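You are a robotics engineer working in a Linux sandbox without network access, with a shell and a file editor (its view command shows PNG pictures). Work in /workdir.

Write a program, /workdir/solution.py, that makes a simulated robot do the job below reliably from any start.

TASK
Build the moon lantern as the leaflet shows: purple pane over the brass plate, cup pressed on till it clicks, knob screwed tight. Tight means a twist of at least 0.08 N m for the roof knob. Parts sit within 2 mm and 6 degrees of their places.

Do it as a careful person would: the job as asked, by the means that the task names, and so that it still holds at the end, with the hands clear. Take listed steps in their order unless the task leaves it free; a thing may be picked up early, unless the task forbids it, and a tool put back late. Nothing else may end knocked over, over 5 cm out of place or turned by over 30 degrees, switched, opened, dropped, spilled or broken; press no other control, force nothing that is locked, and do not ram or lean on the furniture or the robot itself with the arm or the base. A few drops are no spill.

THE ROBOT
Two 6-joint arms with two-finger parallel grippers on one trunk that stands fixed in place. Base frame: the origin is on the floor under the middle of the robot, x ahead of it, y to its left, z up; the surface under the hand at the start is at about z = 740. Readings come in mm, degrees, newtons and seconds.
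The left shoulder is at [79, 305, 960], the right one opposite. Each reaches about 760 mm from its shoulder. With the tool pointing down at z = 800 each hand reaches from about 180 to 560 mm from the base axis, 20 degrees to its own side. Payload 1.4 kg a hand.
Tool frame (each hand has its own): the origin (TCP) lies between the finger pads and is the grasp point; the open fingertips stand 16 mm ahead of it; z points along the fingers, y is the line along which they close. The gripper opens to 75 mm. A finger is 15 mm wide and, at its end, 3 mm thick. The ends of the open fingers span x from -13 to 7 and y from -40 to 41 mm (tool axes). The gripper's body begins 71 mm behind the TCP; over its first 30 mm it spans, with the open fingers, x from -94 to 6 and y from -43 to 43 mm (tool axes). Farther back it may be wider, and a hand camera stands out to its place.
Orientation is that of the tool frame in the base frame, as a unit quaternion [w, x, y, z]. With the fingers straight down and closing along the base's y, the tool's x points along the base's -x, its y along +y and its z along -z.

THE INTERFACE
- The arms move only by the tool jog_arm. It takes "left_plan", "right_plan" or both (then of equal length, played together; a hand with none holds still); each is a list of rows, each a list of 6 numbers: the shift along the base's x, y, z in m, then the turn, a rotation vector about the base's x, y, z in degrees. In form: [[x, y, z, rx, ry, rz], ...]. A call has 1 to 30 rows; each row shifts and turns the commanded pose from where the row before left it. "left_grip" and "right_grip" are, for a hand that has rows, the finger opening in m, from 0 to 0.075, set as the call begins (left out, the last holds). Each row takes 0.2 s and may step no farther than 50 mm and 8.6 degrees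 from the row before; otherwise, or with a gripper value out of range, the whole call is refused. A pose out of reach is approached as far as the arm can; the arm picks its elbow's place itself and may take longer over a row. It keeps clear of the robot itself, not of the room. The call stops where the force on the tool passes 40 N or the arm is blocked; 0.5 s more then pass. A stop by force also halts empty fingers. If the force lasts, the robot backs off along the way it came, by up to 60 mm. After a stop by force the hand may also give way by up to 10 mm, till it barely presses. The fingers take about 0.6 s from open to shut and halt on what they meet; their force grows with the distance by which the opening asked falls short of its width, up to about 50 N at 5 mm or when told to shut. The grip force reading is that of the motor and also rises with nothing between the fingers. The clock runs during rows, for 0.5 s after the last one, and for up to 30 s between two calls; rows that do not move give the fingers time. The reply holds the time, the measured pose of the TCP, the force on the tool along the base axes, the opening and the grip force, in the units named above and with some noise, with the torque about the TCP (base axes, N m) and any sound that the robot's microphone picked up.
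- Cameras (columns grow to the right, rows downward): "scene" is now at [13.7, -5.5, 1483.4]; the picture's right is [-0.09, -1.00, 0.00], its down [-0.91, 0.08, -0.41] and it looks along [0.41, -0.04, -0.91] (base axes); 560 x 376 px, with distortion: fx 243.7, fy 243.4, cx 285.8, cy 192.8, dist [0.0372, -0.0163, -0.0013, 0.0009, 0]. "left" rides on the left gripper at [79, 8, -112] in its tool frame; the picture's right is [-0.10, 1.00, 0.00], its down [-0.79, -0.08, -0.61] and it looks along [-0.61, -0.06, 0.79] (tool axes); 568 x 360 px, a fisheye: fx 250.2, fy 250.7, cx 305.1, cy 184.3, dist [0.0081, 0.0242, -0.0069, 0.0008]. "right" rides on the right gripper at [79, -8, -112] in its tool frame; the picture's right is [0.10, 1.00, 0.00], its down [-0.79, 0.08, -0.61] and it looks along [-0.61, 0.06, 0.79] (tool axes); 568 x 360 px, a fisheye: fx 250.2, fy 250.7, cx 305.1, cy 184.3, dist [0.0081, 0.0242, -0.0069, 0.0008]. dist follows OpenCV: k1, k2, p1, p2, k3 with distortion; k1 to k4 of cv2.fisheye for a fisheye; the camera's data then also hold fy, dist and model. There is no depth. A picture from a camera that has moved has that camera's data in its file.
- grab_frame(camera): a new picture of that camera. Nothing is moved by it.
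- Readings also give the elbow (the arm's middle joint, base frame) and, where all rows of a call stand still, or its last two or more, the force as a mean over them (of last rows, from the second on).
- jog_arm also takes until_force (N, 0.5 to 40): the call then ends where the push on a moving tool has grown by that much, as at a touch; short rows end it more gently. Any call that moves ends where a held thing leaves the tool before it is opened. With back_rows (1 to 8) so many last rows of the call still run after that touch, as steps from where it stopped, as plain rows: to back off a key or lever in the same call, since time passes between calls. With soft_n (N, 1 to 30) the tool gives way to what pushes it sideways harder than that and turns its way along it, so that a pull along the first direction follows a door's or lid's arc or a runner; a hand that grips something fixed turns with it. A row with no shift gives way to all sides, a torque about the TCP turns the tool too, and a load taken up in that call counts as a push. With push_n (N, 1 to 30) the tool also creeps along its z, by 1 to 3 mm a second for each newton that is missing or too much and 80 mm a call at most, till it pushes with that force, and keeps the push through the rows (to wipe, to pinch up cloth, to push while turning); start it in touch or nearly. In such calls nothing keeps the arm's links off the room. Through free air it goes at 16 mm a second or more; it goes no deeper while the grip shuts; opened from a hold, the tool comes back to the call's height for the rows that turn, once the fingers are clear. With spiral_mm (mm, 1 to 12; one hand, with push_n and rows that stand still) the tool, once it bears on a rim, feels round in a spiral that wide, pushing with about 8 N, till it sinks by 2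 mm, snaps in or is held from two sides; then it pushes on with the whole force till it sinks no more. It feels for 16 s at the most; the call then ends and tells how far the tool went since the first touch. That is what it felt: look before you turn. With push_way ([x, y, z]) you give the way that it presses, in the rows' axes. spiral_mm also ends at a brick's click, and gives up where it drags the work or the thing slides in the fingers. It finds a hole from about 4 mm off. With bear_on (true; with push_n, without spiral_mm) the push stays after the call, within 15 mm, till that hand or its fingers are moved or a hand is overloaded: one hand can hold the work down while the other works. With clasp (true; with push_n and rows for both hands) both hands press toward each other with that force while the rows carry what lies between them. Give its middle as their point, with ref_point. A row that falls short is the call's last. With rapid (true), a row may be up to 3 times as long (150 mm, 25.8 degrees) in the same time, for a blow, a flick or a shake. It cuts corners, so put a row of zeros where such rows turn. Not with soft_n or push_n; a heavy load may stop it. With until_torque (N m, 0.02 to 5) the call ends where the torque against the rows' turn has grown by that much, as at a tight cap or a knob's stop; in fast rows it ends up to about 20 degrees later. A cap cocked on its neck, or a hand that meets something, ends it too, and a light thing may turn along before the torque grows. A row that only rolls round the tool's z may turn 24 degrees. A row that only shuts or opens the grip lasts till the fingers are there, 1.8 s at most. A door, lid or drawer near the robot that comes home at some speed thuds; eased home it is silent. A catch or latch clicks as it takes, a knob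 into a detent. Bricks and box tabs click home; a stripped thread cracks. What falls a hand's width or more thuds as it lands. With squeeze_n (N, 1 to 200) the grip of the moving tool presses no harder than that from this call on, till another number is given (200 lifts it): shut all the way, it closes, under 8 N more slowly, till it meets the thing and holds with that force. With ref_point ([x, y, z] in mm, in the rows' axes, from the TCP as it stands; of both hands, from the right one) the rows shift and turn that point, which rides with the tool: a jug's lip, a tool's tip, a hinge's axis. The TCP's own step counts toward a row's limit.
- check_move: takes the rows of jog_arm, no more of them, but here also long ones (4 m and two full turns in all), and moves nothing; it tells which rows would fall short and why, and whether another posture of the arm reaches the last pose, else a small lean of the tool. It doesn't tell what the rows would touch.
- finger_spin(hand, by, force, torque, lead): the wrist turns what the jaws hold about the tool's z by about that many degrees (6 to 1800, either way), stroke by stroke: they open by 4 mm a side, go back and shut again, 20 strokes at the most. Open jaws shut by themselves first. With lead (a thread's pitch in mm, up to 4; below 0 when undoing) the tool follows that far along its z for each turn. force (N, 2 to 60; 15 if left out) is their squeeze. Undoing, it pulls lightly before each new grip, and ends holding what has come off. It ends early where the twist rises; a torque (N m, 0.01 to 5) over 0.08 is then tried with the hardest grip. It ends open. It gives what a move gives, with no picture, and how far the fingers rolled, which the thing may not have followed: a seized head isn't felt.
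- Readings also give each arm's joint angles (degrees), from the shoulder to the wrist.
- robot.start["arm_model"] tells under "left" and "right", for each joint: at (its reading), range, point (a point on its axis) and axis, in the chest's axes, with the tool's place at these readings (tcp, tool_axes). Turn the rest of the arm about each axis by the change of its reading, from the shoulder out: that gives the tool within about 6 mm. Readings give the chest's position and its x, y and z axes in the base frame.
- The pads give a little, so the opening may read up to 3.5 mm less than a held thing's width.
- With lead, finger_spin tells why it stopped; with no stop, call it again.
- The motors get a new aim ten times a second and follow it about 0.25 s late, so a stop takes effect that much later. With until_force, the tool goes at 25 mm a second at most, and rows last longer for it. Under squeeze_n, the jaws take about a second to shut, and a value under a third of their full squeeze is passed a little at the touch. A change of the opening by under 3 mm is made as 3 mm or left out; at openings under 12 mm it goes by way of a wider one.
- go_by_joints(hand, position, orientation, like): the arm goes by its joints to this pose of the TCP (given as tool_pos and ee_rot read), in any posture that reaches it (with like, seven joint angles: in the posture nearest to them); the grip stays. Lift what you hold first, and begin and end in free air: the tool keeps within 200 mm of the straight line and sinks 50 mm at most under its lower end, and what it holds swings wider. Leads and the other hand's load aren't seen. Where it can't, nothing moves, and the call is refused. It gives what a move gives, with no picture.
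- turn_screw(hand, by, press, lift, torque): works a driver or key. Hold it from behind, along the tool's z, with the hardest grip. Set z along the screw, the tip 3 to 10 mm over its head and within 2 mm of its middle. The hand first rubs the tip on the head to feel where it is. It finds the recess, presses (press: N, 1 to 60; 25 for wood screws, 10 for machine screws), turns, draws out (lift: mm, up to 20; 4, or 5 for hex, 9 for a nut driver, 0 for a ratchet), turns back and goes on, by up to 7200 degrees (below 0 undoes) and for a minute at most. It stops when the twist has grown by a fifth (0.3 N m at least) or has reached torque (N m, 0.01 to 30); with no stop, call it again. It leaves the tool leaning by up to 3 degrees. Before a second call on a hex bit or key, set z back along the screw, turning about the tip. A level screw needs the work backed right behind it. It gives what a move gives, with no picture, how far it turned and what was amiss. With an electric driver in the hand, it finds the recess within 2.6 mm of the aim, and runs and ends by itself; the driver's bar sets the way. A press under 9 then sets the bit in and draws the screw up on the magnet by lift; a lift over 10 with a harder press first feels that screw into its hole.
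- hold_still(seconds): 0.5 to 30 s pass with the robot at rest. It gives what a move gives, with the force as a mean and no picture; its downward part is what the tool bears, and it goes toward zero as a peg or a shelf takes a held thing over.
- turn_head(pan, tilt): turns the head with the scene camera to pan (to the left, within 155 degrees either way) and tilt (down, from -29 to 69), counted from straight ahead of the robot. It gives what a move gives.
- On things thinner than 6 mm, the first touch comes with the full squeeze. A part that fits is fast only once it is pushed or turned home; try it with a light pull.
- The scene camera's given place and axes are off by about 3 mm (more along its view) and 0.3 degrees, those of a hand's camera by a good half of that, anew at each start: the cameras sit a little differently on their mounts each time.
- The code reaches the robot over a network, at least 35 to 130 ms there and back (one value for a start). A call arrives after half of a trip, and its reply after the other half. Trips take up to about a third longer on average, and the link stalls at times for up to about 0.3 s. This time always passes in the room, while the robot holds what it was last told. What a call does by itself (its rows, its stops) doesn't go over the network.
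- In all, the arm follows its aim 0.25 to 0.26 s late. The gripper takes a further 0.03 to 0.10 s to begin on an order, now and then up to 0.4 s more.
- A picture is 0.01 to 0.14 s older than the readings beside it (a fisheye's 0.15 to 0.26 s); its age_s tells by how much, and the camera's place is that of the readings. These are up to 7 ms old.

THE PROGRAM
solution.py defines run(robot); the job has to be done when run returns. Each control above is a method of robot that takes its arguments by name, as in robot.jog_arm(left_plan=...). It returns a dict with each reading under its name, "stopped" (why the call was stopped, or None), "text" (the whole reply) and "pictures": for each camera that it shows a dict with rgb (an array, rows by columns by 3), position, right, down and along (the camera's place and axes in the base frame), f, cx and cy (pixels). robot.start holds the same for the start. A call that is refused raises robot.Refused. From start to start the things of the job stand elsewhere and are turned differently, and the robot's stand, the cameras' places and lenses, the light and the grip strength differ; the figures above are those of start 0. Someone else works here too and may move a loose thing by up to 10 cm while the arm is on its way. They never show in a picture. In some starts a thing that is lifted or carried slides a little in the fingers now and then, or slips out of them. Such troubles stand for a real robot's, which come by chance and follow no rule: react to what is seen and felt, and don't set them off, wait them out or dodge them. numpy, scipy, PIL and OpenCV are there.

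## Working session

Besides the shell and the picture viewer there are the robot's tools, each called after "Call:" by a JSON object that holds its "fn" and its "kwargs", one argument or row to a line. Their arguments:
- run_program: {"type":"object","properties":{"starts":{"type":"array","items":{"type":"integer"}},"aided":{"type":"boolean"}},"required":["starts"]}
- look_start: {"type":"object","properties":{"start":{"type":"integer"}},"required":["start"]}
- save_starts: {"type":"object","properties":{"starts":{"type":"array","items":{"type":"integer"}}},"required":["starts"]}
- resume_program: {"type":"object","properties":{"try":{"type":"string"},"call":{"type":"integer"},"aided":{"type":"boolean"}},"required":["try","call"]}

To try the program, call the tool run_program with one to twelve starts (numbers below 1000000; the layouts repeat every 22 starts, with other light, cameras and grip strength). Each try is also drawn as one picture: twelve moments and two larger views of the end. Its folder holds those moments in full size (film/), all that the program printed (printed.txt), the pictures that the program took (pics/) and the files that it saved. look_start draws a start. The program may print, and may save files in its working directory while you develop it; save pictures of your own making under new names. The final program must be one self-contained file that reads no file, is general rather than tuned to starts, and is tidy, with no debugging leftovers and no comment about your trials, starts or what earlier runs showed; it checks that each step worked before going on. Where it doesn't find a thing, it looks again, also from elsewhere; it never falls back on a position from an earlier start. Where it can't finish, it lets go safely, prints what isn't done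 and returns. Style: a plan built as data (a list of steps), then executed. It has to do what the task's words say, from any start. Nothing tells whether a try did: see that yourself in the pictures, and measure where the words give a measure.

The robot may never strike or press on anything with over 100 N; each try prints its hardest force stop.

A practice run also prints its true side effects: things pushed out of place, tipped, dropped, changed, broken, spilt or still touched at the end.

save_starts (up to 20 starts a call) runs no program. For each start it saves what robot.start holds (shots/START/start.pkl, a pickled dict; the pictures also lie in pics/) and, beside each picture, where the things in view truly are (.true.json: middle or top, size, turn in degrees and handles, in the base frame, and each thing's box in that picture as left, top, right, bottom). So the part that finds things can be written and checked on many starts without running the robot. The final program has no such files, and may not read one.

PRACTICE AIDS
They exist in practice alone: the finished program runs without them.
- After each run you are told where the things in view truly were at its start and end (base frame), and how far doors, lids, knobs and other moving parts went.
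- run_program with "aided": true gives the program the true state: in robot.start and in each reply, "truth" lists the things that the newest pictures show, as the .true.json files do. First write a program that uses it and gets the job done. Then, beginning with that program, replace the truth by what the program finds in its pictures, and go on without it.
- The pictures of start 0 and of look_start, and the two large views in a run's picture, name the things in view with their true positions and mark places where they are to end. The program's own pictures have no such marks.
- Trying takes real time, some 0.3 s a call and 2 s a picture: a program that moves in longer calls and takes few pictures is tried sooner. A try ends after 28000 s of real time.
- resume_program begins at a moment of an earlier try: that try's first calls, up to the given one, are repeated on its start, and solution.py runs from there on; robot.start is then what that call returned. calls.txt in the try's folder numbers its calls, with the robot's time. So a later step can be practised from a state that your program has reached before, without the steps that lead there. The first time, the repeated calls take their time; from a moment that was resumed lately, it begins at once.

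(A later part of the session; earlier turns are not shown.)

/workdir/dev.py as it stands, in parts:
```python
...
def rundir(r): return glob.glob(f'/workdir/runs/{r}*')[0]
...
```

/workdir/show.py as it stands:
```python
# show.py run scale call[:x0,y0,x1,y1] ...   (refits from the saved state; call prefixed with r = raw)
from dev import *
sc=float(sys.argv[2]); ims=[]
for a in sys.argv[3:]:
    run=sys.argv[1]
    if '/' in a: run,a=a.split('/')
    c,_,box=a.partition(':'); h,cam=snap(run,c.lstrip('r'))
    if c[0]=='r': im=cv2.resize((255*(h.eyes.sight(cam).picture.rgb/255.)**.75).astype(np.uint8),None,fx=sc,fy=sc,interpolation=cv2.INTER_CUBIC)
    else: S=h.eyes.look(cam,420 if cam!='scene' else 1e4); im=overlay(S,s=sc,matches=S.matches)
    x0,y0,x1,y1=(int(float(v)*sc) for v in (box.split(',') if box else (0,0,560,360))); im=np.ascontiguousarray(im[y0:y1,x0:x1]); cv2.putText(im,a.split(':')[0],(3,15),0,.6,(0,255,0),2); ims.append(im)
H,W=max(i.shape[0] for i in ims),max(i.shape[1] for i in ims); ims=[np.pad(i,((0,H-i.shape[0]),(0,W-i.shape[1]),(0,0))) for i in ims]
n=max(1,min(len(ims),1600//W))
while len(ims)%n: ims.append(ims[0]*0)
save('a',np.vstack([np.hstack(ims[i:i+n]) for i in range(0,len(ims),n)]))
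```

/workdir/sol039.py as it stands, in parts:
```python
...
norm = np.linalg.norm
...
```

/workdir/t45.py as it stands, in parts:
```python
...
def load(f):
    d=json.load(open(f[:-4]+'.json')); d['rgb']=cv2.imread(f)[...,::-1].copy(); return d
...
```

```bash
cd /workdir && cat src/g_plan.py
```

```text
# ---------------------------------------------------------------- room to move

FINGER_SKIN = [(side, shape.skin(8)) for side, shape in FINGERS]
PALM_SKIN, CAMERA_SKIN = PALM.skin(16), CAMERA.skin(16)
SKINS = {name: shape_of(name).skin(25 if name in FIXTURES else 10) for name in NAMES}
KNUCKLES = np.array([[-94, 0, -63], [100, 0, -100], [95, 0, -135]])  # the corners of a hand that a lean brings lowest
BULGES = np.array([[90, 0, -125, 1], [-20, 0, -190, 1], [-70, 0, -190, 1]])  # the camera and the wrist
FAR = 30.0
WRIST_MOTOR = 56.0  # how far its middle stands out along the axis of the side tilt
LIFTS = np.radians([[0, -a, b, a - b - c, 0, 0] for a, b, c in
                    ((7, 0, 3), (14, 3, 5), (22, 8, 6), (32, 16, 6), (44, 28, 4), (20, 22, -10), (30, 5, 20))])
RISES = np.array([shift(z=60), shift(z=130), shift(40, 0, 170)])


class Room:
    """The room that an arm has among the things, with its fingers at some width and perhaps with a load."""

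    def __init__(self, belief, hand, width, load=None, skip=(), extra=(), other=True):
        self.belief, self.hand, self.chain = belief, hand, belief.arms[hand].chain
        self.bodies = [(np.eye(4), STAND), *belief.bodies(skip), *extra]
        if other:
            self.bodies += belief.arm_bodies(HANDS[hand == "left"])
        self.backs = [inv(place) for place, _ in self.bodies]
        parts = [(skin + [0, side * width / 2, 0], 0) for side, skin in FINGER_SKIN]
        parts += [(PALM_SKIN, 4), (apply(belief.arms[hand].mount, CAMERA_SKIN), 4)] + ([(load, 0)] if load is not None else [])
        self.skin = np.vstack([points for points, _ in parts])
        self.margin = np.concatenate([np.full(len(points), margin) for points, margin in parts] + [np.full(13, 50)])

    def clearance(self, postures):
        joints, axes, tools = self.belief.links(self.hand, postures)
        links = [joints[:, k] + share * (joints[:, k + 1] - joints[:, k])
                 for k, count in ((2, 9), (3, 3)) for share in np.linspace(0, 1, count)]
        links.append(joints[:, 4] - WRIST_MOTOR * axes[:, 4])
        points = np.concatenate([self.skin @ tools[:, :3, :3].swapaxes(1, 2) + tools[:, None, :3, 3], np.stack(links, 1)], 1)
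        least = np.minimum((points[..., 2] - self.margin).min(1) - TABLE, FAR)
        low, high = points.min(1) - FAR - 20, points.max(1) + FAR + 20
        for (place, shape), back in zip(self.bodies, self.backs):
            corners = apply(place, np.vstack(shape.corners))
            near = np.flatnonzero(((corners.min(0) < high) & (corners.max(0) > low)).all(1))
            if len(near):
                local = apply(back, points[near])
                rows, columns = np.nonzero((np.abs(local - shape.middle) - (shape.box[1] - shape.middle)).max(2) < FAR + self.margin)
                np.minimum.at(least, near[rows], shape.distance(local[rows, columns]) - self.margin[columns])
        return least

    def lifts(self, posture):
        """Ways up from a posture: none, by the shoulder, or straight up."""
        straight, room = self.chain.solve(RISES @ self.chain.tool(posture))
        return [[]] + [[via] for via in (*(posture + LIFTS), *straight[room > 3]) if self.chain.room(via) > 2]

    def path(self, start, goal, want=22.0):
        """A short way by straight joint moves that keeps clear of everything, and by how much it misses that."""
        ends = self.clearance(np.array([start, goal]))
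        tips = self.chain.tool(np.array([start, goal]))[:, :3, 3]
        known = {}

        def shortfall(a, b):
            key = a.tobytes() + b.tobytes()
            if key not in known:
                postures = np.linspace(a, b, 2 + int(np.abs(b - a) @ [18, 18, 14, 9, 7, 5]))
                gone = norm(self.chain.tool(postures)[:, None, :3, 3] - tips, axis=2)
                need = np.minimum(want, (ends - 2 + 0.15 * gone).min(1))
                known[key] = max(0, (need - self.clearance(postures)).max())
            return known[key]

        ways = [[start, *a, *b, goal] for a in self.lifts(start) for b in self.lifts(goal)]
        ways.sort(key=lambda way: norm(np.diff(way, axis=0) * [2, 2, 1.5, 1, 0.5, 0.3], axis=1).sum())
        best = (np.inf, None)
        for way in ways:
            miss = 0
            for a, b in sorted(zip(way, way[1:]), key=lambda leg: norm(leg[1] - leg[0])):
                miss = max(miss, shortfall(a, b))
                if miss >= best[0]:
                    break
            best = min(best, (miss, way[1:]), key=lambda option: option[0])
            if best[0] == 0:
                break
        return best[1], best[0]


# ---------------------------------------------------------------- grasps

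ROUND, SQUARE, LEANS = range(0, 360, 15), range(0, 360, 90), (-12, 0, 10, 20, 30, 40, 45, 50)
SIDEWAYS = [side * lean for side in (1, -1) for lean in (45, 53, 60, 75, 90, 105, 120, 135)]
STAND_OFF = 8.0
LOOSE = 6.0  # a grasp that costs this much or more only serves to move a thing about


def grasps(points, turns, leans=LEANS, back=0.0):
    """Tool poses in a thing's frame, each with its cost, from points with theirs."""
    return [(point @ turn(z=a) @ turn(y=180 - lean) @ shift(z=-back), cost + ((lean - 12) / 25) ** 2 * (not back))
            for point, cost in points for a in turns for lean in leans]


def heights(*levels, step):
    return [(shift(z=z), abs(z - levels[0]) / step) for z in levels]


def knob_grasps():
    """Square grasps; then, to move it about, slanting ones, and shallow ones for when it lies against something."""
    slants = [(shift(z=15) @ turn(y=90 - tilt) @ turn(x=a), LOOSE + abs(a) / 40)
              for tilt in (90, ON_ITS_CONE) for a in (-80, -50, -25, 25, 50, 80)]
    shallow = [(grasp @ shift(x=4), cost + 5) for grasp, cost in grasps(slants, (0, 180), (75, 90, 105, -75, -90, -105), 10)]
    return grasps(heights(13, step=1), range(0, 360, 30), [0] + SIDEWAYS, 7) + grasps(slants, (0, 180), SIDEWAYS, 7) + shallow


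def backing(skin, grasp):
    """How far a tool has to draw back for its fingertips to be clear of the points of a thing."""
    points = apply(inv(grasp), skin)
    return float(26 - points[(points[:, 0] > -30) & (points[:, 0] < 16), 2].min())


class Grip:
    """How a thing is held: its width there, the fingers' room at each side, how far it is lifted out."""

    def __init__(self, skin, width, gap, lift, options):
        self.width, self.gap, self.lift = width, gap, lift
        self.poses, self.costs = map(np.array, zip(*options))
        self.firm = (self.costs < LOOSE) & (self.poses[:, 2, 2] < 0.1)
        self.approaches = np.array([grasp @ shift(z=-backing(skin, grasp) - STAND_OFF) for grasp in self.poses])


GRIPS = {
    "cup": Grip(SKINS["cup"], 44, 14, 15, grasps(heights(19, 22, step=10), ROUND)),
    "base": Grip(SKINS["cup"] + DECK * UP, 44, 14, 15, grasps(heights(DECK + 19, DECK + 22, step=10), ROUND)),
    "candle": Grip(SKINS["candle"], 36.5, 14, 15, grasps(heights(36, 44, step=10), ROUND)),
    "post": Grip(SKINS[POSTS[0]], 20, 9, 26, grasps(heights(58, 72, 88, step=30), SQUARE)),
    "pane": Grip(SKINS[PANES[0]], 4, 11, 30, grasps(heights(82, 76, 88, step=20), (0, 180))),
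    "crown": Grip(SKINS["crown"], 30, 11, 15, grasps([(quarter @ shift(y=-45) @ point, cost) for quarter in QUARTERS
                                                      for point, cost in heights(18, 20, step=6)], (0, 180))),
    "roof": Grip(SKINS["roof"], 27.7, 12, 15, grasps(heights(52, 55, step=10), SQUARE)),
    "knob": Grip(SKINS["knob"], 28, 12, 15, knob_grasps()),
}
HANDLES = {kind(name): Grip(SKINS[name], GRIPS[kind(name)].width, GRIPS[kind(name)].gap, 0, grasps(heights(50, 65, step=30), turns))
           for name, turns in ((POSTS[0], SQUARE), (PANES[0], (0, 180)))}


def raised(poses, height):
    return poses + pose(np.zeros((3, 3)), height * UP) * [[1], [1], [1], [0]]


def skin_of(belief, name):
    """Points all over a thing and its contents, in its own frame."""
    return np.vstack([apply(inv(belief.pose(name)) @ belief.pose(n), SKINS[n]) for n in belief.family(name)])


def strain(belief, hand, *tools):
    """A cost for postures near the arm's limits, infinite beyond them."""
    total = 0
    for tool in tools:
        q, room = belief.solve(hand, tool)
        reach = np.hypot(tool[..., 0, 3] + 30, np.minimum(np.abs(tool[..., 1, 3]), 60))
        over_stand = ((tool[..., ::2, :] @ BULGES.T).swapaxes(-1, -2) - STAND.box[1, ::2]).max(-1).min(-1)
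        total = np.maximum(total, np.where((room > 2) & (reach > 225) & (over_stand > 30), 6 / np.maximum(room, 2) + (q[..., 4] / 0.8) ** 2, np.inf))
    return total


def squeeze_cost(room, tools):
    """A cost for how little room a hand has in these poses and on its way out of them."""
    least = np.minimum(*[room.clearance(room.belief.solve(room.hand, tools @ shift(z=-back))[0]) for back in (0, 30)])
    return np.where(least > 1.5, 3 / np.maximum(least, 1.5), np.inf)


def reach_costs(belief, grip, hand, places, rise, able=True):
    """For each place of a thing and each grasp: what it costs to hold it there, to raise it and to draw back."""
    if len(places) > 100:
        return np.vstack([reach_costs(belief, grip, hand, places[k:k + 100], rise, able) for k in range(0, len(places), 100)])
    axes = np.einsum("pi,gij->pgj", places[:, 2, :3], grip.poses[:, :3, :3])
    lowest = places[:, None, 2, 3] + places[:, 2, :3] @ grip.poses[:, :3, 3].T + (axes @ KNUCKLES.T).min(2)
    rows, columns = np.nonzero((np.abs(axes[..., 1]) < 0.2) & (axes[..., 2] < 0.1) & (lowest > TABLE + 6) & able)
    tools, costs = places[rows] @ grip.poses[columns], np.full(axes.shape[:2], np.inf)
    costs[rows, columns] = strain(belief, hand, tools, raised(tools, rise), places[rows] @ grip.approaches[columns])
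    return costs + (axes[..., 1] / 0.15) ** 2 + 2 * (1 + axes[..., 2]) ** 2


def pick_costs(belief, name, hand, grip=None, **scene):
    """The cost of each grasp of a thing where it is. A loaded hand has only the grasp that it has."""
    grip, place = grip or GRIPS[kind(name)], belief.pose(name)
    if name in belief.holder or hand in belief.holder.values():
        unlike = norm((grip.poses - inv(place) @ belief.tool(hand)) * [60, 60, 60, 1], axis=(1, 2))
        return np.where((unlike == unlike.min()) & (belief.holder.get(name) == hand), grip.costs, np.inf)
    costs = grip.costs + reach_costs(belief, grip, hand, place[None], grip.lift)[0]
    able = np.flatnonzero(np.isfinite(costs))
    if len(able):
        costs[able] += squeeze_cost(Room(belief, hand, grip.width + 2 * grip.gap, other=False, **scene), place @ grip.poses[able])
    return costs


def seat_costs(belief, name, hand, goals, able=True):
    """For each of a part's places in the lantern and each grasp: what it costs to set it in."""
    grip = GRIPS[kind(name)]
    return reach_costs(belief, grip, hand, goals, FITS[kind(name)].entry + 20, able & grip.firm)


Transfer = namedtuple("Transfer", "cost hand grasp goal", defaults=(np.inf, None, None, None))


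def best_transfer(belief, name, goals, onward=None, extra=()):
    """The cheapest way to take a thing to one of the goals.

    The goals are its places in the lantern, or, where their onward costs are given, places on the table."""
    grip, options, best = GRIPS[kind(name)], [], Transfer()
    for hand in HANDS:
        costs = pick_costs(belief, name, hand)
        if onward is None:
            total = costs + seat_costs(belief, name, hand, goals, np.isfinite(costs))
        else:
            total = costs + reach_costs(belief, grip, hand, goals, 20, np.isfinite(costs)) + onward[:, None]
        for flat in np.argsort(total, axis=None)[:200]:
            goal, grasp = np.unravel_index(flat, total.shape)
            options.append(Transfer(total[goal, grasp], hand, grip.poses[grasp], goal))
    for option in sorted(options, key=lambda option: option.cost):
        if option.cost + 0.6 >= best.cost:
            break
        goal = goals[option.goal]
        room = Room(belief, option.hand, grip.width + 12, skip=belief.family(name), extra=[(goal, shape_of(name)), *extra], other=False)
        cost = option.cost + squeeze_cost(room, goal @ option.grasp[None])[0]
        if cost < best.cost:
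            best = option._replace(cost=cost)
    return best


ARCS = np.array([[g for g, _ in grasps(heights(13, step=1), range(720, 0, -10), [lean], 7)] for lean in (0, 15, 30)])


def best_arc(belief, place):
    """The cheapest way to turn the knob: a transfer whose grasp is the run of grasps that one stroke goes through."""
    best = Transfer()
    for hand in HANDS:
        for lean, able in enumerate(strain(belief, hand, place @ ARCS, place @ ARCS @ shift(z=-20)) < 1.7):
            ends = np.flatnonzero(np.diff(np.r_[0, able, 0])).reshape(-1, 2)
            for first, last in ends[ends[:, 1] - ends[:, 0] > 4]:
                cost = 30 / min(last - first, 22) + 1.5 * lean
                if cost < best.cost:
                    best = Transfer(cost, hand, ARCS[lean, first:last][:22])
    return best


VIEWS = np.array([g for back in (80, 130) for g, _ in grasps(heights(0, step=1), ROUND, (0, 15, 30, 45), back)])


def viewpoints(belief, point, skip=()):
    """Hands and tool poses for a close and open view of a point: the best first, then ones well apart from it."""
    options, tools = [], shift(*point) @ VIEWS
    bodies = [(place, shape, 3) for place, shape in [(np.eye(4), STAND), *belief.bodies(skip)]]
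    for hand in HANDS:
        costs = strain(belief, hand, tools) + norm(VIEWS[:, :3, 3], axis=1) / 60 + 3 * (1 + VIEWS[:, 2, 2])
        able = np.flatnonzero(np.isfinite(costs))
        if len(able):
            clear = Room(belief, hand, 75, other=False).clearance(belief.solve(hand, tools[able])[0])
            options += [(costs[k] + 30 / c, hand, tools[k]) for k, c in zip(able, clear) if c > 20]
    eyes = []
    for _, hand, tool in sorted(options, key=lambda option: option[0]):
        eye = (tool @ belief.arms[hand].mount)[:3, 3]
        if all(norm(eye - other) > 90 for other in eyes) and not hidden(eye, point[None], bodies)[0]:
            eyes.append(eye)
            yield hand, tool


# ---------------------------------------------------------------- places on the table

def distance_map(bodies):
    """How far each cell of the grid is from the ground that the bodies cover."""
    free = np.ones(GRID[0].shape, np.uint8)
    for place, shape in bodies:
        cv2.fillConvexPoly(free, cv2.convexHull(cells_of(apply(place, np.vstack(shape.corners))).astype(np.int32)), 0)
    return CELL * cv2.distanceTransform(free, cv2.DIST_L2, 5).clip(0, 1000)


def least_under(distances, places, name):
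    """The least value of a map under a thing, for each of its places."""
    return value_at(distances, SKINS[name] @ places[:, :3, :3].swapaxes(1, 2) + places[:, None, :3, 3]).min(1)


def resting_places(belief, name, table, keep_out=(), count=50):
    """Poses in which a thing can be put down on free table, and a cost for how crowded each is."""
    radius = norm(np.vstack(shape_of(name).corners)[:, :2], axis=1).max() + 8 * (name == "knob")
    room = np.minimum(distance_map(belief.bodies(belief.family(name))), distance_map(keep_out) - 35) - radius
    spans = [np.hypot(GRID[0] - arm.chain.origin[0], GRID[1] - arm.chain.origin[1]) for arm in belief.arms.values()]
    crowding = np.where((room > 8) & (table > radius), 25 / np.clip(room, 8, 60), np.inf)
    merit = crowding + np.abs(np.minimum(*spans) - 370) / 100 + np.maximum(*spans) / 400 + np.maximum(270 - GRID[0], 0) / 20
    places, costs = [], []
    for _ in range(count):
        cell = np.unravel_index(merit.argmin(), merit.shape)
        if np.isfinite(merit[cell]):
            for rest, _, _ in RESTS[name]:
                spot, centred = shift(GRID[0][cell], GRID[1][cell], TABLE), shift(*-apply(rest, shape_of(name).middle)[:2]) @ rest
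                places += [spot @ turn(z=yaw) @ centred for yaw in range(0, 360, 30)]
                costs += [crowding[cell] + max(270 - GRID[0][cell], 0) / 30 + 3 * (tilt_of(rest) > 100)] * 12
            merit[np.hypot(GRID[0] - GRID[0][cell], GRID[1] - GRID[1][cell]) < 45] = np.inf
    return np.reshape(places, (-1, 4, 4)), np.array(costs)


def onward_costs(belief, name, places, crowding, home):
    """What it costs to get a thing home from each place, at once or by way of another; home has each grasp's cost there."""
    grip = GRIPS[kind(name)]
    there = np.hstack([reach_costs(belief, grip, hand, places, 20) + grip.costs for hand in HANDS]) + crowding[:, None]
    direct = (there + np.hstack(home)).min(1)
    return crowding + np.minimum(direct, 4 + (there + (there + direct[:, None]).min(0)).min(1))


def places_of(name, base):
    """A part's places in a lantern whose base has this pose."""
    parent, offsets = SEATS[name]
    return (base if parent == "base" else places_of(parent, base)[0]) @ offsets


def free_seats(belief, name):
    """Which of a part's places no other part has taken."""
    parent, offsets = SEATS[name]
    taken = [belief.seat[n][0][:3, 3] for n in belief.children(parent) if kind(n) == kind(name) and n != name]
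    return np.array([all(norm(offset[:3, 3] - other) > 10 for other in taken) for offset in offsets])


def fitting_costs(belief, names, sites):
    """For each of some like parts, each pose of the base and each place in it: the cost of the best hand and grasp.

    A grasp that is not to be had where the part is counts as dear, as the part or its rack can be moved first."""
    step = 1 + len(SEATS[names[0]][1]) // 8
    grip, goals, costs = GRIPS[kind(names[0])], sites[:, None] @ places_of(names[0], np.eye(4))[::step], []
    for hand in HANDS:
        nearer = (belief.pose(names[0])[1, 3] > 0) == (hand == "left")
        detour = 4 if names[0] in RESTS else 10 if nearer else np.inf
        picks = np.array([np.minimum(pick_costs(belief, name, hand), grip.costs + detour) for name in names])
        seats = seat_costs(belief, names[0], hand, goals.reshape(-1, 4, 4), np.isfinite(picks).any(0))
        costs.append((picks[:, None] + seats).min(2).reshape(len(names), len(sites), -1))
    return np.where(free_seats(belief, names[0])[::step], np.minimum(*costs).clip(0, 100), 1000)


def building_costs(belief, names, sites):
    """What it costs to fit these parts, for each pose of the base."""
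    total, posts = np.zeros(len(sites)), [name for name in names if name in POSTS]
    for name in set(names) - set(posts):
        total += fitting_costs(belief, [name], sites)[0].min(1)
    if posts:
        total += [costs[linear_sum_assignment(costs)].sum() for costs in fitting_costs(belief, posts, sites).swapaxes(0, 1)]
    return total


def clearing_costs(belief, name, places, table):
    """What it costs to stand a thing in each place: fixtures and the table's rim forbid, loose parts have to go first."""
    rim = least_under(table, places, name)
    costs = np.where(rim > 0, 10 / rim.clip(4, 40), np.inf)
    for other in set(belief.local) - set(belief.parent) - {name}:
        gap = least_under(distance_map([(belief.pose(other), shape_of(other))]), places, name)
        fixed = other in FIXTURES or other == "base"
        costs += np.where(gap > 10, 40 / gap.clip(4, 80), np.inf) if fixed else np.interp(gap, [15, 60], [3, 0])
    return costs


def lantern_sites(belief, table, parts):
    """The better poses for the base, its present one first, with what each costs to clear and to build on."""
    here, yaws = belief.pose("base"), range(-45, 45, 15)
    spots = [shift(x, y, TABLE) for x in range(300, 480, 15) for y in range(-150, 151, 20)]
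    sites = np.array([here] + [spot @ turn(z=yaw_of(here) + yaw) for spot in spots for yaw in yaws])
    costs = clearing_costs(belief, "base", sites, table) + np.abs(sites[:, 1, 3]) / 100
    costs[0] = min(costs[0], 10) - 3
    costs += np.repeat([best_arc(belief, places_of("knob", spot)[0]).cost for spot in [here] + spots], [1] + [len(yaws)] * len(spots))
    chosen = np.r_[0, 1 + np.argsort(costs[1:])[:200]]
    return sites[chosen], costs[chosen] + building_costs(belief, parts, sites[chosen])


NUDGES = [(shift(size * np.cos(a), size * np.sin(a)), turn(z=yaw), size / 40 + abs(yaw) / 25) for yaw in (0, -12, 12, -23, 23)
          for size, a in [(0, 0)] + [(size, a) for size in (20, 38) for a in np.radians([90, 135, 180, 225, 270])]]


def best_nudge(belief, name, rack, home, table):
    """Where, not far from its home, a rack is best slid to for a thing to come within reach, and the gain."""
    saved, base = belief.copy(), belief.pose("base")[None]
    places = np.array([belief.pose(rack)] + [move @ home @ spin for move, spin, _ in NUDGES])
    costs = clearing_costs(belief, rack, places, table) + np.array([0] + [1 + cost for _, _, cost in NUDGES])
    costs[0] = min(costs[0], 10)
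    for k in np.flatnonzero(np.isfinite(costs)):
        belief.put(rack, places[k], np.zeros(6))
        if name in belief.children(rack):
            costs[k] += building_costs(belief, belief.children(rack), base)[0]
        else:
            costs[k] += 2 * min(20, *[pick_costs(belief, name, hand).min() for hand in HANDS])
    belief.restore(saved)
    return places[costs.argmin()], costs[0] - costs.min()


def best_handle(belief, rack, place):
    """The best way to slide a rack to a place by a part that stands in it; the transfer's goal is that part."""
    best = Transfer()
    for name in belief.children(rack):
        grip, seat = HANDLES[kind(name)], belief.seat[name][0]
        for hand in HANDS:
            costs = pick_costs(belief, name, hand, grip) + reach_costs(belief, grip, hand, (place @ seat)[None], 0)[0]
            if costs.min() + norm(seat[:2, 3]) / 40 < best.cost:
                best = Transfer(costs.min() + norm(seat[:2, 3]) / 40, hand, grip.poses[costs.argmin()], name)
    return best
```

```bash
cd /workdir && for x in 032_start49:53 032_start49:95 033_start58:359 035_start86:438 039_start114:28 039_start115:26; do d=${x%:*}; c=${x#*:}; echo "== $x"; awk -F'[][]' -v c=$c '$2>=c-4 && $2<=c+0' runs/$d/notes.txt | grep -v TROUBLE | cut -c1-130;  awk -F'[][]' -v c=$c '$2>c && $2<=c+60' runs/$d/notes.txt | grep -m1 LOCATED; done; grep -l "left the tool" runs/02*/notes.txt runs/01*/notes.txt 2>/dev/null; echo; awk -F'[][]' '$2>=470 && $2<=500' runs/039_start119/notes.txt | cut -c1-200 | head -5; grep -n "TROUBLE" runs/039_start119/notes.txt runs/039_start126/notes.txt | cut -c1-200
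```

```text
== 032_start49:53
[50]   width 27.5
[52] travel right [377.0,-493.0,816.0] 3 0
[53]    >> jog_arm ['stopped in row 6 (right hand): the held thing left the tool; the commanded pose is now the measured one']
[60] LOCATED roof scene [482.5,-103.2,773.3]
== 032_start49:95
[92]   width 43.0
[94] travel left [390.0,-30.0,802.0] 2 0
[95]    >> jog_arm ['stopped in row 7 (left hand): the held thing left the tool; the commanded pose is now the measured one']
[102] LOCATED base scene [532.6,98.3,754.0]
== 033_start58:359
[356]   width 27.6
[358] travel right [353.0,52.0,950.0] 3 0
[359]    >> jog_arm ['stopped in row 6 (right hand): the held thing left the tool; the commanded pose is now the measured one']
[366] LOCATED roof scene [485.8,-117.7,773.3]
== 035_start86:438
[435]   width 26.6
[437] travel left [294.0,-31.0,966.0] 3 0
[438]    >> jog_arm ['stopped in row 6 (left hand): the held thing left the tool; the commanded pose is now the measured one']
[445] LOCATED knob scene [338.7,155.3,754.0]
== 039_start114:28
[25]   width 42.0
[27] travel right [439.0,-20.0,812.0] 2 0
[28]    >> jog_arm ['stopped in row 6 (right hand): the held thing left the tool; the commanded pose is now the measured one']
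[35] LOCATED cup scene [565.7,-97.8,750.0]
== 039_start115:26
[23]   width 42.8
[25] travel left [531.0,100.0,810.0] 2 0
[26]    >> jog_arm ['stopped in row 8 (left hand): the held thing left the tool; the commanded pose is now the measured one']
[33] LOCATED cup scene [449.6,161.9,750.0]

[472]   at [-0.1,-0.5,-0.7]
[474]   width 26.6
[479]   stroke 16 0.03 0.23 - 6.27 base(370,-18,754/-93/0) crow(370,-18,868/-94/0) roof(371,-17,900/-4/1) knob(371,-17,946/45/1)
[482]   width 26.2
[487]   stroke 16 0.05 0.18 - 5.38 base(370,-18,754/-93/0) crow(370,-18,868/-94/0) roof(370,-17,899/-4/1) knob(371,-17,946/-104/1)
runs/039_start119/notes.txt:372:[462] TROUBLE the right hand has no free way to [376. -22. 977.] 
runs/039_start126/notes.txt:70:[99] TROUBLE the left arm is held up on its way to the post 1 
runs/039_start126/notes.txt:138:[198] TROUBLE the left arm is held up on its way to the post 2 
```

```bash
cd /workdir && cat src/f_arm.py; cat x8.py; cat devhead.py
```

```text
# ---------------------------------------------------------------- driving an arm

class Trouble(Exception):
    """Something did not go as planned."""


STILL = np.radians([0.06, 0.1, 0.2, 0.2, 0.2, 0.3])  # smaller moves are left out, as a joint would jump past them
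STROKE = np.radians([0.8, 1.3, 1.3, 1.3, 1.1, 1.1])  # after a move this long, a joint trails by its usual lag
STIFFNESS = np.array([90, 90, 90, 25, 10, 10]) * 1e3  # N mm per radian
SHOULDER = np.eye(6)[1]


class Arm:
    """Sends joint paths as rows, leading each joint by its friction, and keeps the readings."""

    def __init__(self, robot, hand):
        self.robot, self.hand, self.chain = robot, hand, Chain(robot.start, hand)
        self.belief, self.q, self.slack, self.friction = None, None, np.zeros(6), np.ones(6)
        self.read(robot.start)
        self.aim = self.q.copy()
        self.mount = inv(self.chain.tool(self.q)) @ Picture(hand, robot.start["pictures"][hand]).told

    def read(self, reply):
        q = self.chain.joints(reply[self.hand + "_joint angles"])
        rate = self.chain.jacobian(q)[:3]
        miss = reply[self.hand + "_tool_pos"] - self.chain.tool(q)[:3, 3]
        q = q + rate.T @ np.linalg.solve(rate @ rate.T + 200 ** 2 * np.eye(3), miss)
        if self.belief:
            self.slack = np.clip(self.slack + (q - self.q) / np.radians(0.25), -1, 1)
            self.belief.arm_moved(self.hand, q - self.q)
        self.q, self.width, self.reply = q, reply[self.hand + "_width"], reply

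    def lag(self, q):
        """How far friction, which grows with the weight that a joint bears, keeps it behind its command."""
        points, axes, tool = self.chain.links(q)
        shoulder, elbow, wrist = np.cross(axes[1], points[1:4] - [points[4], points[4], tool[:3, 3]])[:, 2]
        return self.friction * np.radians([0.45, max(shoulder / 250, 0.7), max(elbow / 240, 0.9),
                                           0.82 + max(wrist, 0) / 400, 0.87, 0.88])

    def send(self, aims, pace=1.0, rest=0, grip=None, **options):
        """Leads the command through the given postures. Gives the last reply."""
        path = [self.aim]
        for aim in aims:
            tools = self.chain.tool(np.linspace(path[-1], aim, 9))
            way = norm(np.diff(tools[:, :3, 3], axis=0), axis=1).max()
            angle = np.degrees(norm(np.diff(tools[:, :3, :3], axis=0), axis=(1, 2)).max() / np.sqrt(2))
            path += list(np.linspace(path[-1], aim, 1 + max(1, int(np.ceil(8 * max(way / 45, angle / 8) / pace))))[1:])
        path += [path[-1]] * rest
        tools = self.chain.tool(np.array(path))
        rows = [[*(b[:3, 3] - a[:3, 3]) / 1000, *np.degrees(rotvec(b[:3, :3] @ a[:3, :3].T))] for a, b in zip(tools, tools[1:])]
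        if grip is not None:
            options[self.hand + "_grip"] = grip / 1000
        for first in range(0, len(rows), 30):
            self.read(self.robot.jog_arm(**{self.hand + "_plan": rows[first:first + 30]}, **options))
            self.aim = path[min(first + 30, len(rows))]
            if self.reply["stopped"]:
                self.aim = self.q.copy()
                break
        return self.reply

    def follow(self, postures, free=True, **options):
        """Moves through true postures and then takes the lead off. In free air, it learns from what is left over."""
        belief, aims, stroke = self.belief, [], np.zeros(6)
        true, here, slack, lead = belief.posture(self.hand), self.q, self.slack, self.aim - self.q
        for goal in postures:
            moving = np.abs(goal - true) > STILL
            sign = np.where(moving, np.sign(goal - true), slack)
            stroke = stroke * (sign == slack) + moving * np.abs(goal - true)
            true, slack = np.where(moving, goal, true), sign
            wanted = np.where(moving, self.lag(here) * slack, lead)
            if np.abs(wanted - lead).max() > 0.01:
                aims.append(here + 0.2 * lead + 0.8 * wanted)
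            here = np.where(moving, belief.reading_for(self.hand, goal), here)
            lead = np.where(moving, self.lag(here) * slack, lead)
            aims.append(here + lead)
        reply = self.send(aims + [aims[-1]] * 2 + [here], **options)
        if reply["stopped"] or np.abs(self.q - here).max() > 0.09 and free:
            self.aim = self.q.copy()
            raise Trouble(f"the {self.hand} arm was held up ({reply['stopped']})")
        self.slack = np.where(stroke > STROKE / 2, slack, self.slack)
        if free:
            short = (here - self.q) * (stroke > STROKE / 2)
            SHORT.append((self.hand, options.get("pace"), short * slack, stroke, self.friction, here))  #D
            rate = 0.1 if options["pace"] < 0.3 else 0.02
            self.friction = np.clip(self.friction + rate * short * slack / self.lag(here), 0.6, 1.6)
            self.aim = self.aim - np.where(np.abs(short) > 0.4 * self.lag(here), 0.6, 0.3) * short
        return reply

    def drag(self, postures):
        """Moves against a drag, which bends the wrist: what one step leaves undone is added to the next."""
        extra = np.zeros(6)
        for goal in postures + postures[-1:]:
            self.follow([goal + extra], False, pace=0.15)
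            extra = np.clip(extra + 0.6 * (goal - self.belief.posture(self.hand)), -0.1, 0.1)

    def sink(self, angle, rows=6):
        """Lowers the hand by the shoulder alone, so that no other joint jumps."""
        start = np.maximum(self.aim, self.q + 1.1 * self.lag(self.q)) * SHOULDER + self.aim * (1 - SHOULDER)
        return self.send([(self.aim + start) / 2, *np.linspace(start, start + SHOULDER * angle, rows)], rest=1)

    def press(self, force, point, rows=4):
        """Bears down on a point with about this force; with none, takes the load off."""
        wrench = np.r_[-force * UP, np.cross(point - self.chain.tool(self.q)[:3, 3], -force * UP)]
        lead = self.chain.jacobian(self.q).T @ wrench / STIFFNESS
        aim = self.q + lead + np.clip(2 * lead, -self.lag(self.q), self.lag(self.q))
        return self.send(np.linspace(self.aim, aim, rows + 1)[1:], rest=1)

    def grip(self, width, **options):
        return self.send([], rest=1, grip=width, **options)
exec(open('/workdir/xlib.py').read())
def main(robot):
    h=CUR[0]=Builder(robot); undone=carry_out(h,PLAN); print('undone',len(undone))


# ---- dev
import pickle, time
LOG = []; SHORT = []
def note(*a):
    with open("notes.txt", "a") as f: print("[%d]" % CALLS[0], *[str(np.round(x, 1).tolist()).replace(" ", "") if isinstance(x, np.ndarray) else round(x, 2) if isinstance(x, float) else x for x in a], file=f)
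CALLS = [0]
class Rec:
    def __init__(s, r): s.r = r; s.start = r.start; s.Refused = r.Refused
    def __getattr__(s, n):
        def call(**kw):
            r = getattr(s.r, n)(**kw); CALLS[0] += 1
            LOG.append((CALLS[0], n, kw, {k: v for k, v in r.items() if k != "pictures"}))
            odd = [l for l in r["text"].split("\n") if not l.startswith(("left_", "right_", "chest", "head pan", "time_s", "left joints", "right joints", "stops so far"))]
            if odd and n != "grab_frame": note("   >>", n, odd)
            return r
        return call
def state(h):
    b = h.belief
    return dict(b={k: v for k, v in b.__dict__.items() if k != "arms"}, e={k: v for k, v in h.eyes.__dict__.items() if k not in ("robot", "belief")},
                a={n: {k: (v.__dict__ if k == "chain" else v) for k, v in a.__dict__.items() if k not in ("robot", "belief", "reply")} for n, a in h.arms.items()},
                h={k: v for k, v in h.__dict__.items() if k not in ("robot", "arms", "belief", "eyes")}, calls=CALLS[0])
def revive(cls, robot, st):
    h = cls.__new__(cls); h.robot = robot; h.arms = {}; h.__dict__.update(st["h"])
    h.belief = Belief.__new__(Belief); h.belief.__dict__.update(st["b"], arms=h.arms)
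    h.eyes = Eyes.__new__(Eyes); h.eyes.__dict__.update(st["e"], robot=robot, belief=h.belief)
    for n, d in st["a"].items():
        a = h.arms[n] = Arm.__new__(Arm); a.__dict__.update(d, robot=robot, belief=h.belief); a.chain = Chain.__new__(Chain); a.chain.__dict__.update(d["chain"])
    CALLS[0] = st["calls"]
    return h
CUR = [None]
def mark(tag):
    os.makedirs("st", exist_ok=True); pickle.dump(state(CUR[0]), open("st/m%03d.pkl" % CALLS[0], "wb")); note("==== MARK", tag, "cpu %d" % time.process_time())
_sight = Eyes.sight
def _s(self, camera, reply=None):
    if reply: return _sight(self, camera, reply)
    st = pickle.dumps(state(CUR[0])) if CUR[0] else None
    s = _sight(self, camera); p = s.picture
    if st:
        os.makedirs("st", exist_ok=True)
        pickle.dump((st, camera, dict(rgb=p.rgb, f=p.focal[0], fy=p.focal[1], cx=p.centre[0], cy=p.centre[1], dist=p.lens, model="fisheye" if p.fisheye else "", right=p.told[:3, 0], down=p.told[:3, 1], along=p.told[:3, 2], position=p.told[:3, 3])), open("st/p%03d.pkl" % CALLS[0], "wb"))
    return s
Eyes.sight = _s
_look = Eyes.look
def _l(self, *a, **k):
    s = _look(self, *a, **k); low = " ".join("%s %.2f(%.1f)" % (n, v, s.seen[n].share) for n, v in s.matches.items() if v < 0.45 and s.seen[n].share > .25)
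    if low: note("     low:", low)
    return s
Eyes.look = _l
def truths(reply,place,r=75):
    return ' '.join('%s(%s/%d/%d)'%(t['name'].split()[-1][:4],','.join('%d'%v for v in t['centre']),t['yaw'],t['tilt']) for t in reply.get('truth',[]) if norm(np.array(t['centre'][:2])-place[:2,3])<r and t['name'] not in('battery candle','candle cup') and (t['tilt'] or t['name']!='grooved post'))
```

```bash
cd /workdir && sed -n 362,385p runs/039_start119/notes.txt | cut -c1-200; echo; sed -n 62,84p runs/039_start126/notes.txt | cut -c1-200; echo; sed -n 132,150p runs/039_start126/notes.txt | cut -c1-200
```

```text
[455]     line [[0.6,-0.8]] [5.8]
[456]     line [[0.4,-0.1]] [5.8]
[457]      dip [[-0.1,1.5]] [-3.8]
[458]    press 2 [-0.7,1.7,-0.2,-0.6,1.3,0.3] base(370,-18,754/-93/0) pane(325,-16,811/-93/0) pane(368,-63,811/177/0) pane(415,-20,811/-93/0) pane(372,27,811/177/0) crow(370,-18,868/-93/0) roof(370,-1
[462]    confirm knob 0.87
[462]    error [-0.0,0.0,0.4,0.1,-0.2,0.0]
[462]    after base(370,-18,754/-93/0) pane(325,-16,811/-93/0) pane(368,-63,811/177/0) pane(415,-20,811/-93/0) pane(372,27,811/177/0) crow(370,-18,868/-93/0) roof(370,-18,899/-3/0) knob(370,-18,946/-1
[462] ==== MARK put the knob on cpu 88
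[462] ARC 3.38 right 16
[462] travel right [376.0,-22.0,977.0] 2 13.9
[462] TROUBLE the right hand has no free way to [376. -22. 977.] 
[463] travel right [130.0,-560.0,1000.0] 1 0
[466] RECOVER {'pane rack': 0.81, 'post rack': 0.83, 'base': 0.77} None
[466] ==== MARK screw the knob tight cpu 89
[466] ARC 3.38 right 16
[466] travel right [376.0,-23.0,977.0] 1 0
[469] pick knob [-2.0,-0.2,2.2]
[472]   at [-0.1,-0.5,-0.7]
[474]   width 26.6
[479]   stroke 16 0.03 0.23 - 6.27 base(370,-18,754/-93/0) crow(370,-18,868/-94/0) roof(371,-17,900/-4/1) knob(371,-17,946/45/1)
[482]   width 26.2
[487]   stroke 16 0.05 0.18 - 5.38 base(370,-18,754/-93/0) crow(370,-18,868/-94/0) roof(370,-17,899/-4/1) knob(371,-17,946/-104/1)
[490]   width 26.2
[495]   stroke 16 0.02 -0.11 - 5.03 base(370,-18,754/-93/0) crow(370,-17,868/-94/0) roof(370,-17,899/-5/1) knob(370,-16,945/107/1)

[94]    confirm candle 0.91
[94]    error [-0.1,0.3,-0.1,0.0,0.0,-0.0]
[94]    after base(388,-31,754/-101/0)
[94] ==== MARK set the candle in cpu 24
[94] PLAN post 1 1.95 left 20.0
[94] travel left [544.0,246.0,895.0] 2 0
[96] pick post 1 [-2.5,0.8,3.6]
[99]   at [12.6,0.9,4.7]
[99] TROUBLE the left arm is held up on its way to the post 1 
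[100] travel left [130.0,560.0,1000.0] 2 0.1
[103] RECOVER {'pane rack': 0.92, 'post rack': 0.91, 'roof': 0.82, 'base': 0.75, 'crown': 0.97, 'knob': 0.95} None
[103] ==== MARK raise post 1 of 4 cpu 26
[103] PLAN post 4 inf None None
[103] NUDGE post rack 1.54 [20.8,-31.8,0.0,0.0,-0.0,-11.9]
[103] travel left [542.0,184.0,884.0] 2 0
[105] pick post 2 [2.1,-7.5,2.1]
[110]   at [-0.2,2.1,-0.7]
[112]   width 19.2
[124]   slid [0.4,7.9,-0.1,-0.0,-0.0,8.3]
[124] PLAN post 4 4.7 right 45.0
[124] travel left [130.0,560.0,1000.0] 2 0
[125] travel right [536.0,39.0,868.0] 2 0
[128] pick post 4 [-0.9,7.9,1.9]

[189] PLAN post 2 2.7 left 20.0
[189] travel left [538.0,165.0,895.0] 2 0
[191] pick post 2 [-5.0,2.5,0.6]
[196]   at [0.1,-2.1,-3.5]
[197]   at [1.1,-0.1,-2.7]
[198]   at [-10.3,-0.8,-5.9]
[198] TROUBLE the left arm is held up on its way to the post 2 
[199] travel left [130.0,560.0,1000.0] 2 0
[202] RECOVER {'pane rack': 0.92, 'post rack': 0.91, 'roof': 0.8, 'base': 0.82, 'crown': 0.97, 'knob': 0.97} None
[202] ==== MARK raise post 3 of 4 cpu 40
[202] PLAN post 2 2.65 left 20.0
[202] travel left [538.0,164.0,895.0] 1 0
[204] pick post 2 [7.4,-5.2,6.1]
[209]   at [1.7,0.3,-0.3]
[211]   width 19.2
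[213] travel left [333.0,-70.0,850.0] 3 0
[216]     line [[-1.5,4.6]] [1.3]
[217]     line [[-0.6,5.3]] [1.6]
[218]     line [[1.3,0.7]] [0.4]
```

```bash
cd /workdir && cat > t57.py <<'E'
from dev import *
L=pickle.load(open(rundir(sys.argv[1])+'/log.pkl','rb')); L=L[0] if isinstance(L,tuple) else L
hand=sys.argv[2]
for c,n,kw,r in L:
    if int(sys.argv[3])<=c<=int(sys.argv[4]) and n=='jog_arm':
        rows=np.array(kw.get(hand+'_plan',[[0]*6])); 
        print(c,len(rows),'sum',np.round(rows[:,:3].sum(0)*1000,1),np.round(rows[:,3:].sum(0),1),'pos',r[hand+'_tool_pos'],'q',r[hand+'_joint angles'],'F',r[hand+'_contact_force'], r['stopped'] or '')
E
python t57.py 039_start126 left 94 100; python t57.py 039_start126 left 189 199; python show.py 039_start126 1.3 98 195 | tail -1; cat src/b_kin.py
```

```text
95 15 sum [158.3 256.2  38.3] [ 3.5  1.4 53.1] pos [548.8, 252.0, 886.1] q [5.6, 52.0, 0.0, 49.9, 65.4, 93.3, 13.0] F [-0.4, 0.0, 0.0] 
97 15 sum [ 21.9   4.2 -63.8] [-0.4 -0.3 -0.1] pos [568.9, 253.2, 826.8] q [5.0, 58.1, 0.0, 52.2, 55.7, 92.3, 11.9] F [0.2, -0.1, -0.3] 
99 17 sum [ -1.    3.  -18.8] [0.1 1.7 0.2] pos [562.5, 256.8, 803.4] q [4.7, 60.9, 0.0, 52.2, 55.6, 92.4, 11.6] F [-3.0, 0.8, -1.4] 
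100 12 sum [-17.5  -4.9  41.2] [-0.1  0.6 -0.3] pos [543.8, 252.1, 847.1] q [5.4, 53.9, 0.0, 55.5, 60.1, 92.4, 12.2] F [-4.6, 0.3, -1.0] 
190 14 sum [199.6 139.4  -2.3] [-2.3 -1.3 12.3] pos [544.6, 176.0, 889.7] q [14.1, 53.8, 0.0, 46.0, 66.4, 91.9, 10.6] F [3.3, -1.3, -0.1] 
192 9 sum [  1.4  -1.4 -12.1] [ 0.1  0.4 -0.1] pos [538.0, 173.6, 870.1] q [14.6, 55.1, 0.0, 47.8, 65.5, 92.0, 10.6] F [-4.6, 1.9, -2.5] 
194 12 sum [ 23.   -0.8 -50.8] [-0.2 -0.9 -0.2] pos [561.6, 172.9, 820.5] q [13.9, 62.4, 0.0, 45.5, 59.1, 91.6, 9.9] F [1.6, -1.5, -1.0] 
196 15 sum [ 6.7  1.2 -8.5] [-0.1 -0.4  0.2] pos [568.1, 173.8, 815.1] q [13.7, 64.4, 0.0, 42.7, 59.5, 91.8, 9.9] F [-11.1, 2.8, -2.3] 
197 15 sum [ 0.4  1.  -1. ] [-0.   0.1  0.1] pos [567.1, 175.6, 814.0] q [13.6, 63.9, 0.0, 44.1, 58.6, 91.9, 9.7] F [-7.7, 2.9, -1.5] 
198 15 sum [ 1.  -0.2 -1.3] [-0.1  0.1  0.1] pos [576.6, 174.5, 820.2] q [13.4, 65.0, 0.0, 40.6, 59.4, 91.7, 9.8] F [1.9, -0.2, 0.7] 
199 12 sum [-13.8  -0.1  44.9] [-0.2 -0.5  0.1] pos [558.0, 175.4, 860.3] q [13.7, 58.4, 0.0, 44.2, 63.4, 91.7, 10.1] F [-1.2, 0.4, -0.2] 


# ---------------------------------------------------------------- arm kinematics

SHOULDER_OFFSET, UPPER_ARM, FOREARM, WRIST = 20.0, 264.0, np.array([-60.0, 0.0, 245.0]), 74.0
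TCP_FROM_WRIST = np.array([44.0, 0.0, 166.3])


def about(axis, angle):
    """Rotations about one base axis, for an array of angles."""
    i, j = (axis + 1) % 3, (axis + 2) % 3
    r = np.zeros(np.shape(angle) + (3, 3))
    r[..., axis, axis] = 1
    r[..., i, i] = r[..., j, j] = np.cos(angle)
    r[..., j, i] = np.sin(angle)
    r[..., i, j] = -r[..., j, i]
    return r


class Chain:
    """One arm. Joints, in radians: azimuth, three pitches, side tilt and roll. Works on arrays of postures."""

    def __init__(self, start, hand):
        model, used = start["arm_model"][hand], [0, 1, 3, 4, 5, 6]
        self.used, self.side = used, 1 if hand == "left" else -1
        self.sign = np.array([-self.side, 1, 1, 1, -self.side, -self.side])
        self.zero = np.radians([0, 0, 0, 0, 90, 0])
        self.low, self.high = np.sort([self.joints(column) for column in np.array(model["range"]).T], axis=0)
        self.high[3] -= np.radians(5)  # the wrist meets its stop before its reading shows it
        self.origin = np.array(start["chest position"]) + [*model["point"][0][:2], model["point"][1][2]]

    def joints(self, angles):
        return self.sign * (np.radians(np.asarray(angles, float)[self.used]) - self.zero)

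    def links(self, q):
        """The joints' points (6), their axes (6) and the tool's pose."""
        q = np.asarray(q)
        swing = about(2, q[..., 0])
        upper, fore, wrist = (swing @ about(1, q[..., 1:k].sum(-1)) for k in (2, 3, 4))
        tilted = wrist @ about(0, q[..., 4])
        points = [self.origin + 0 * swing[..., 0]]
        for step in (SHOULDER_OFFSET * swing[..., 0], UPPER_ARM * upper[..., 2], fore @ FOREARM, WRIST * wrist[..., 2]):
            points.append(points[-1] + step)
        tool = np.zeros(q.shape[:-1] + (4, 4))
        tool[..., :3, :3] = tilted @ about(2, q[..., 5])
        tool[..., :3, 3] = points[-1] + tool[..., :3, :3] @ TCP_FROM_WRIST
        tool[..., 3, 3] = 1
        axes = [swing[..., 2]] + [swing[..., 1]] * 3 + [wrist[..., 0], tilted[..., 2]]
        return np.stack(points + points[-1:], -2), np.stack(axes, -2), tool

    def tool(self, q):
        return self.links(q)[2]

    def jacobian(self, q):
        points, axes, tool = self.links(q)
        return np.vstack([np.cross(axes, tool[:3, 3] - points).T, axes.T])

    def solve(self, tool):
        """Postures for tool poses, and how many degrees each keeps from the limits (below zero: out of reach)."""
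        r = tool[..., :3, :3]
        wrist = tool[..., :3, 3] - r @ TCP_FROM_WRIST - self.origin
        azimuth = np.arctan2(wrist[..., 1], wrist[..., 0])
        r = about(2, -azimuth) @ r
        pitch = np.arctan2(r[..., 0, 2], r[..., 2, 2]) % (2 * np.pi)
        out = np.hypot(wrist[..., 0], wrist[..., 1]) - SHOULDER_OFFSET - WRIST * np.sin(pitch)
        up = wrist[..., 2] - WRIST * np.cos(pitch)
        fore, span = norm(FOREARM), np.hypot(out, up)
        cos = (span ** 2 - UPPER_ARM ** 2 - fore ** 2) / (2 * UPPER_ARM * fore)
        bend = np.arccos(np.clip(cos, -1, 1))
        shoulder = np.arctan2(out, up) - np.arctan2(fore * np.sin(bend), UPPER_ARM + fore * np.cos(bend))
        elbow = bend - np.arctan2(FOREARM[0], FOREARM[2])
        q = np.stack([azimuth, shoulder, elbow, pitch - shoulder - elbow,
                      -np.arcsin(np.clip(r[..., 1, 2], -1, 1)), np.arctan2(r[..., 1, 0], r[..., 1, 1])], -1)
        return q, np.where(cos > 1, -10 - 100 * (cos - 1), self.room(q))

    def room(self, q):
        straight = np.degrees(q[..., 2] + np.arctan2(FOREARM[0], FOREARM[2]))
        return np.minimum(np.degrees(np.minimum(q - self.low, self.high - q).min(-1)), (straight - 15) / 2)
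```

```bash
cd /workdir && cat ed.py; grep -l "sits askew" runs/03*/notes.txt; grep -h "TROUBLE" runs/03[5-9]*/notes.txt | sed 's/^\[[0-9]*\] //; s/\[.*//; s/(stopped.*//; s/ base(.*//' | sort | uniq -c | sort -rn; python - <<'E'
import glob,re,numpy as np
fin=[]
for f in glob.glob('/workdir/runs/03[5-9]*/notes.txt'):
    seq=[]
    for l in open(f):
        m=re.match(r'\[\d+\]   at (\[.*\])',l)
        if m: seq.append(np.linalg.norm(eval(m.group(1))))
        elif seq and not 'low:' in l: fin.append(seq); seq=[]
print(len(fin),np.bincount([len(s) for s in fin]))
print([np.round(s,1).tolist() for s in fin if len(s)>=4 or max(s)>7])
E
```

```text
def edit(p,*pairs):
    s=open(p).read()
    for a,b in zip(pairs[::2],pairs[1::2]):
        assert s.count(a)==1,(p,s.count(a),a)
        s=s.replace(a,b)
    open(p,'w').write(s)
def between(p,a,b,new):
    s=open(p).read(); i=s.index(a); j=s.index(b,i+1) if b else len(s); open(p,'w').write(s[:i]+new+s[j:])
      4 TROUBLE the yellow is lost 
      4 TROUBLE the roof is out of reach 
      4 TROUBLE the knob is not where it was 
      3 TROUBLE the roof is not where it was 
      3 TROUBLE the crown is not where it was 
      2 TROUBLE the right arm was held up 
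      2 TROUBLE the left hand cannot reach 
      2 TROUBLE the left arm was held up 
      2 TROUBLE the knob is out of reach 
      2 TROUBLE the knob is nowhere to be seen 
      2 TROUBLE the knob does not go in 
      2 TROUBLE the candle is not where it was 
      1 TROUBLE the yellow has not stayed in its place 
      1 TROUBLE the right hand has no free way to 
      1 TROUBLE the left arm was held up (None) 
      1 TROUBLE the left arm is held up on its way to the post 2 
      1 TROUBLE the left arm is held up on its way to the post 1 
      1 TROUBLE the knob has not stayed in its place 
      1 TROUBLE the fingers missed the knob 
      1 TROUBLE the cup is not where it was 
595 [  0 310 224  45  16]
[[4.6, 2.4, 2.9, 1.8], [4.3, 2.6, 2.4, 1.4], [13.5], [4.1, 2.9, 11.9], [6.2, 2.4, 2.9, 0.4], [4.7, 3.3, 2.9, 1.5], [3.1, 2.4, 2.4, 2.2], [7.8, 3.1, 0.8], [3.9, 2.4, 3.4, 2.2], [2.4, 2.7, 2.9, 0.9], [6.5, 3.1, 2.4, 1.4], [7.3, 9.8, 2.4, 2.4], [3.6, 2.8, 2.3, 1.2], [14.7], [15.6], [15.2], [15.1], [3.0, 4.6, 2.2, 2.0], [2.8, 2.8, 2.4, 2.2], [2.7, 2.2, 2.5, 2.3], [4.0, 2.3, 2.5, 2.3], [4.2, 2.8, 2.4, 3.2], [4.3, 2.3, 2.3, 0.5]]
```

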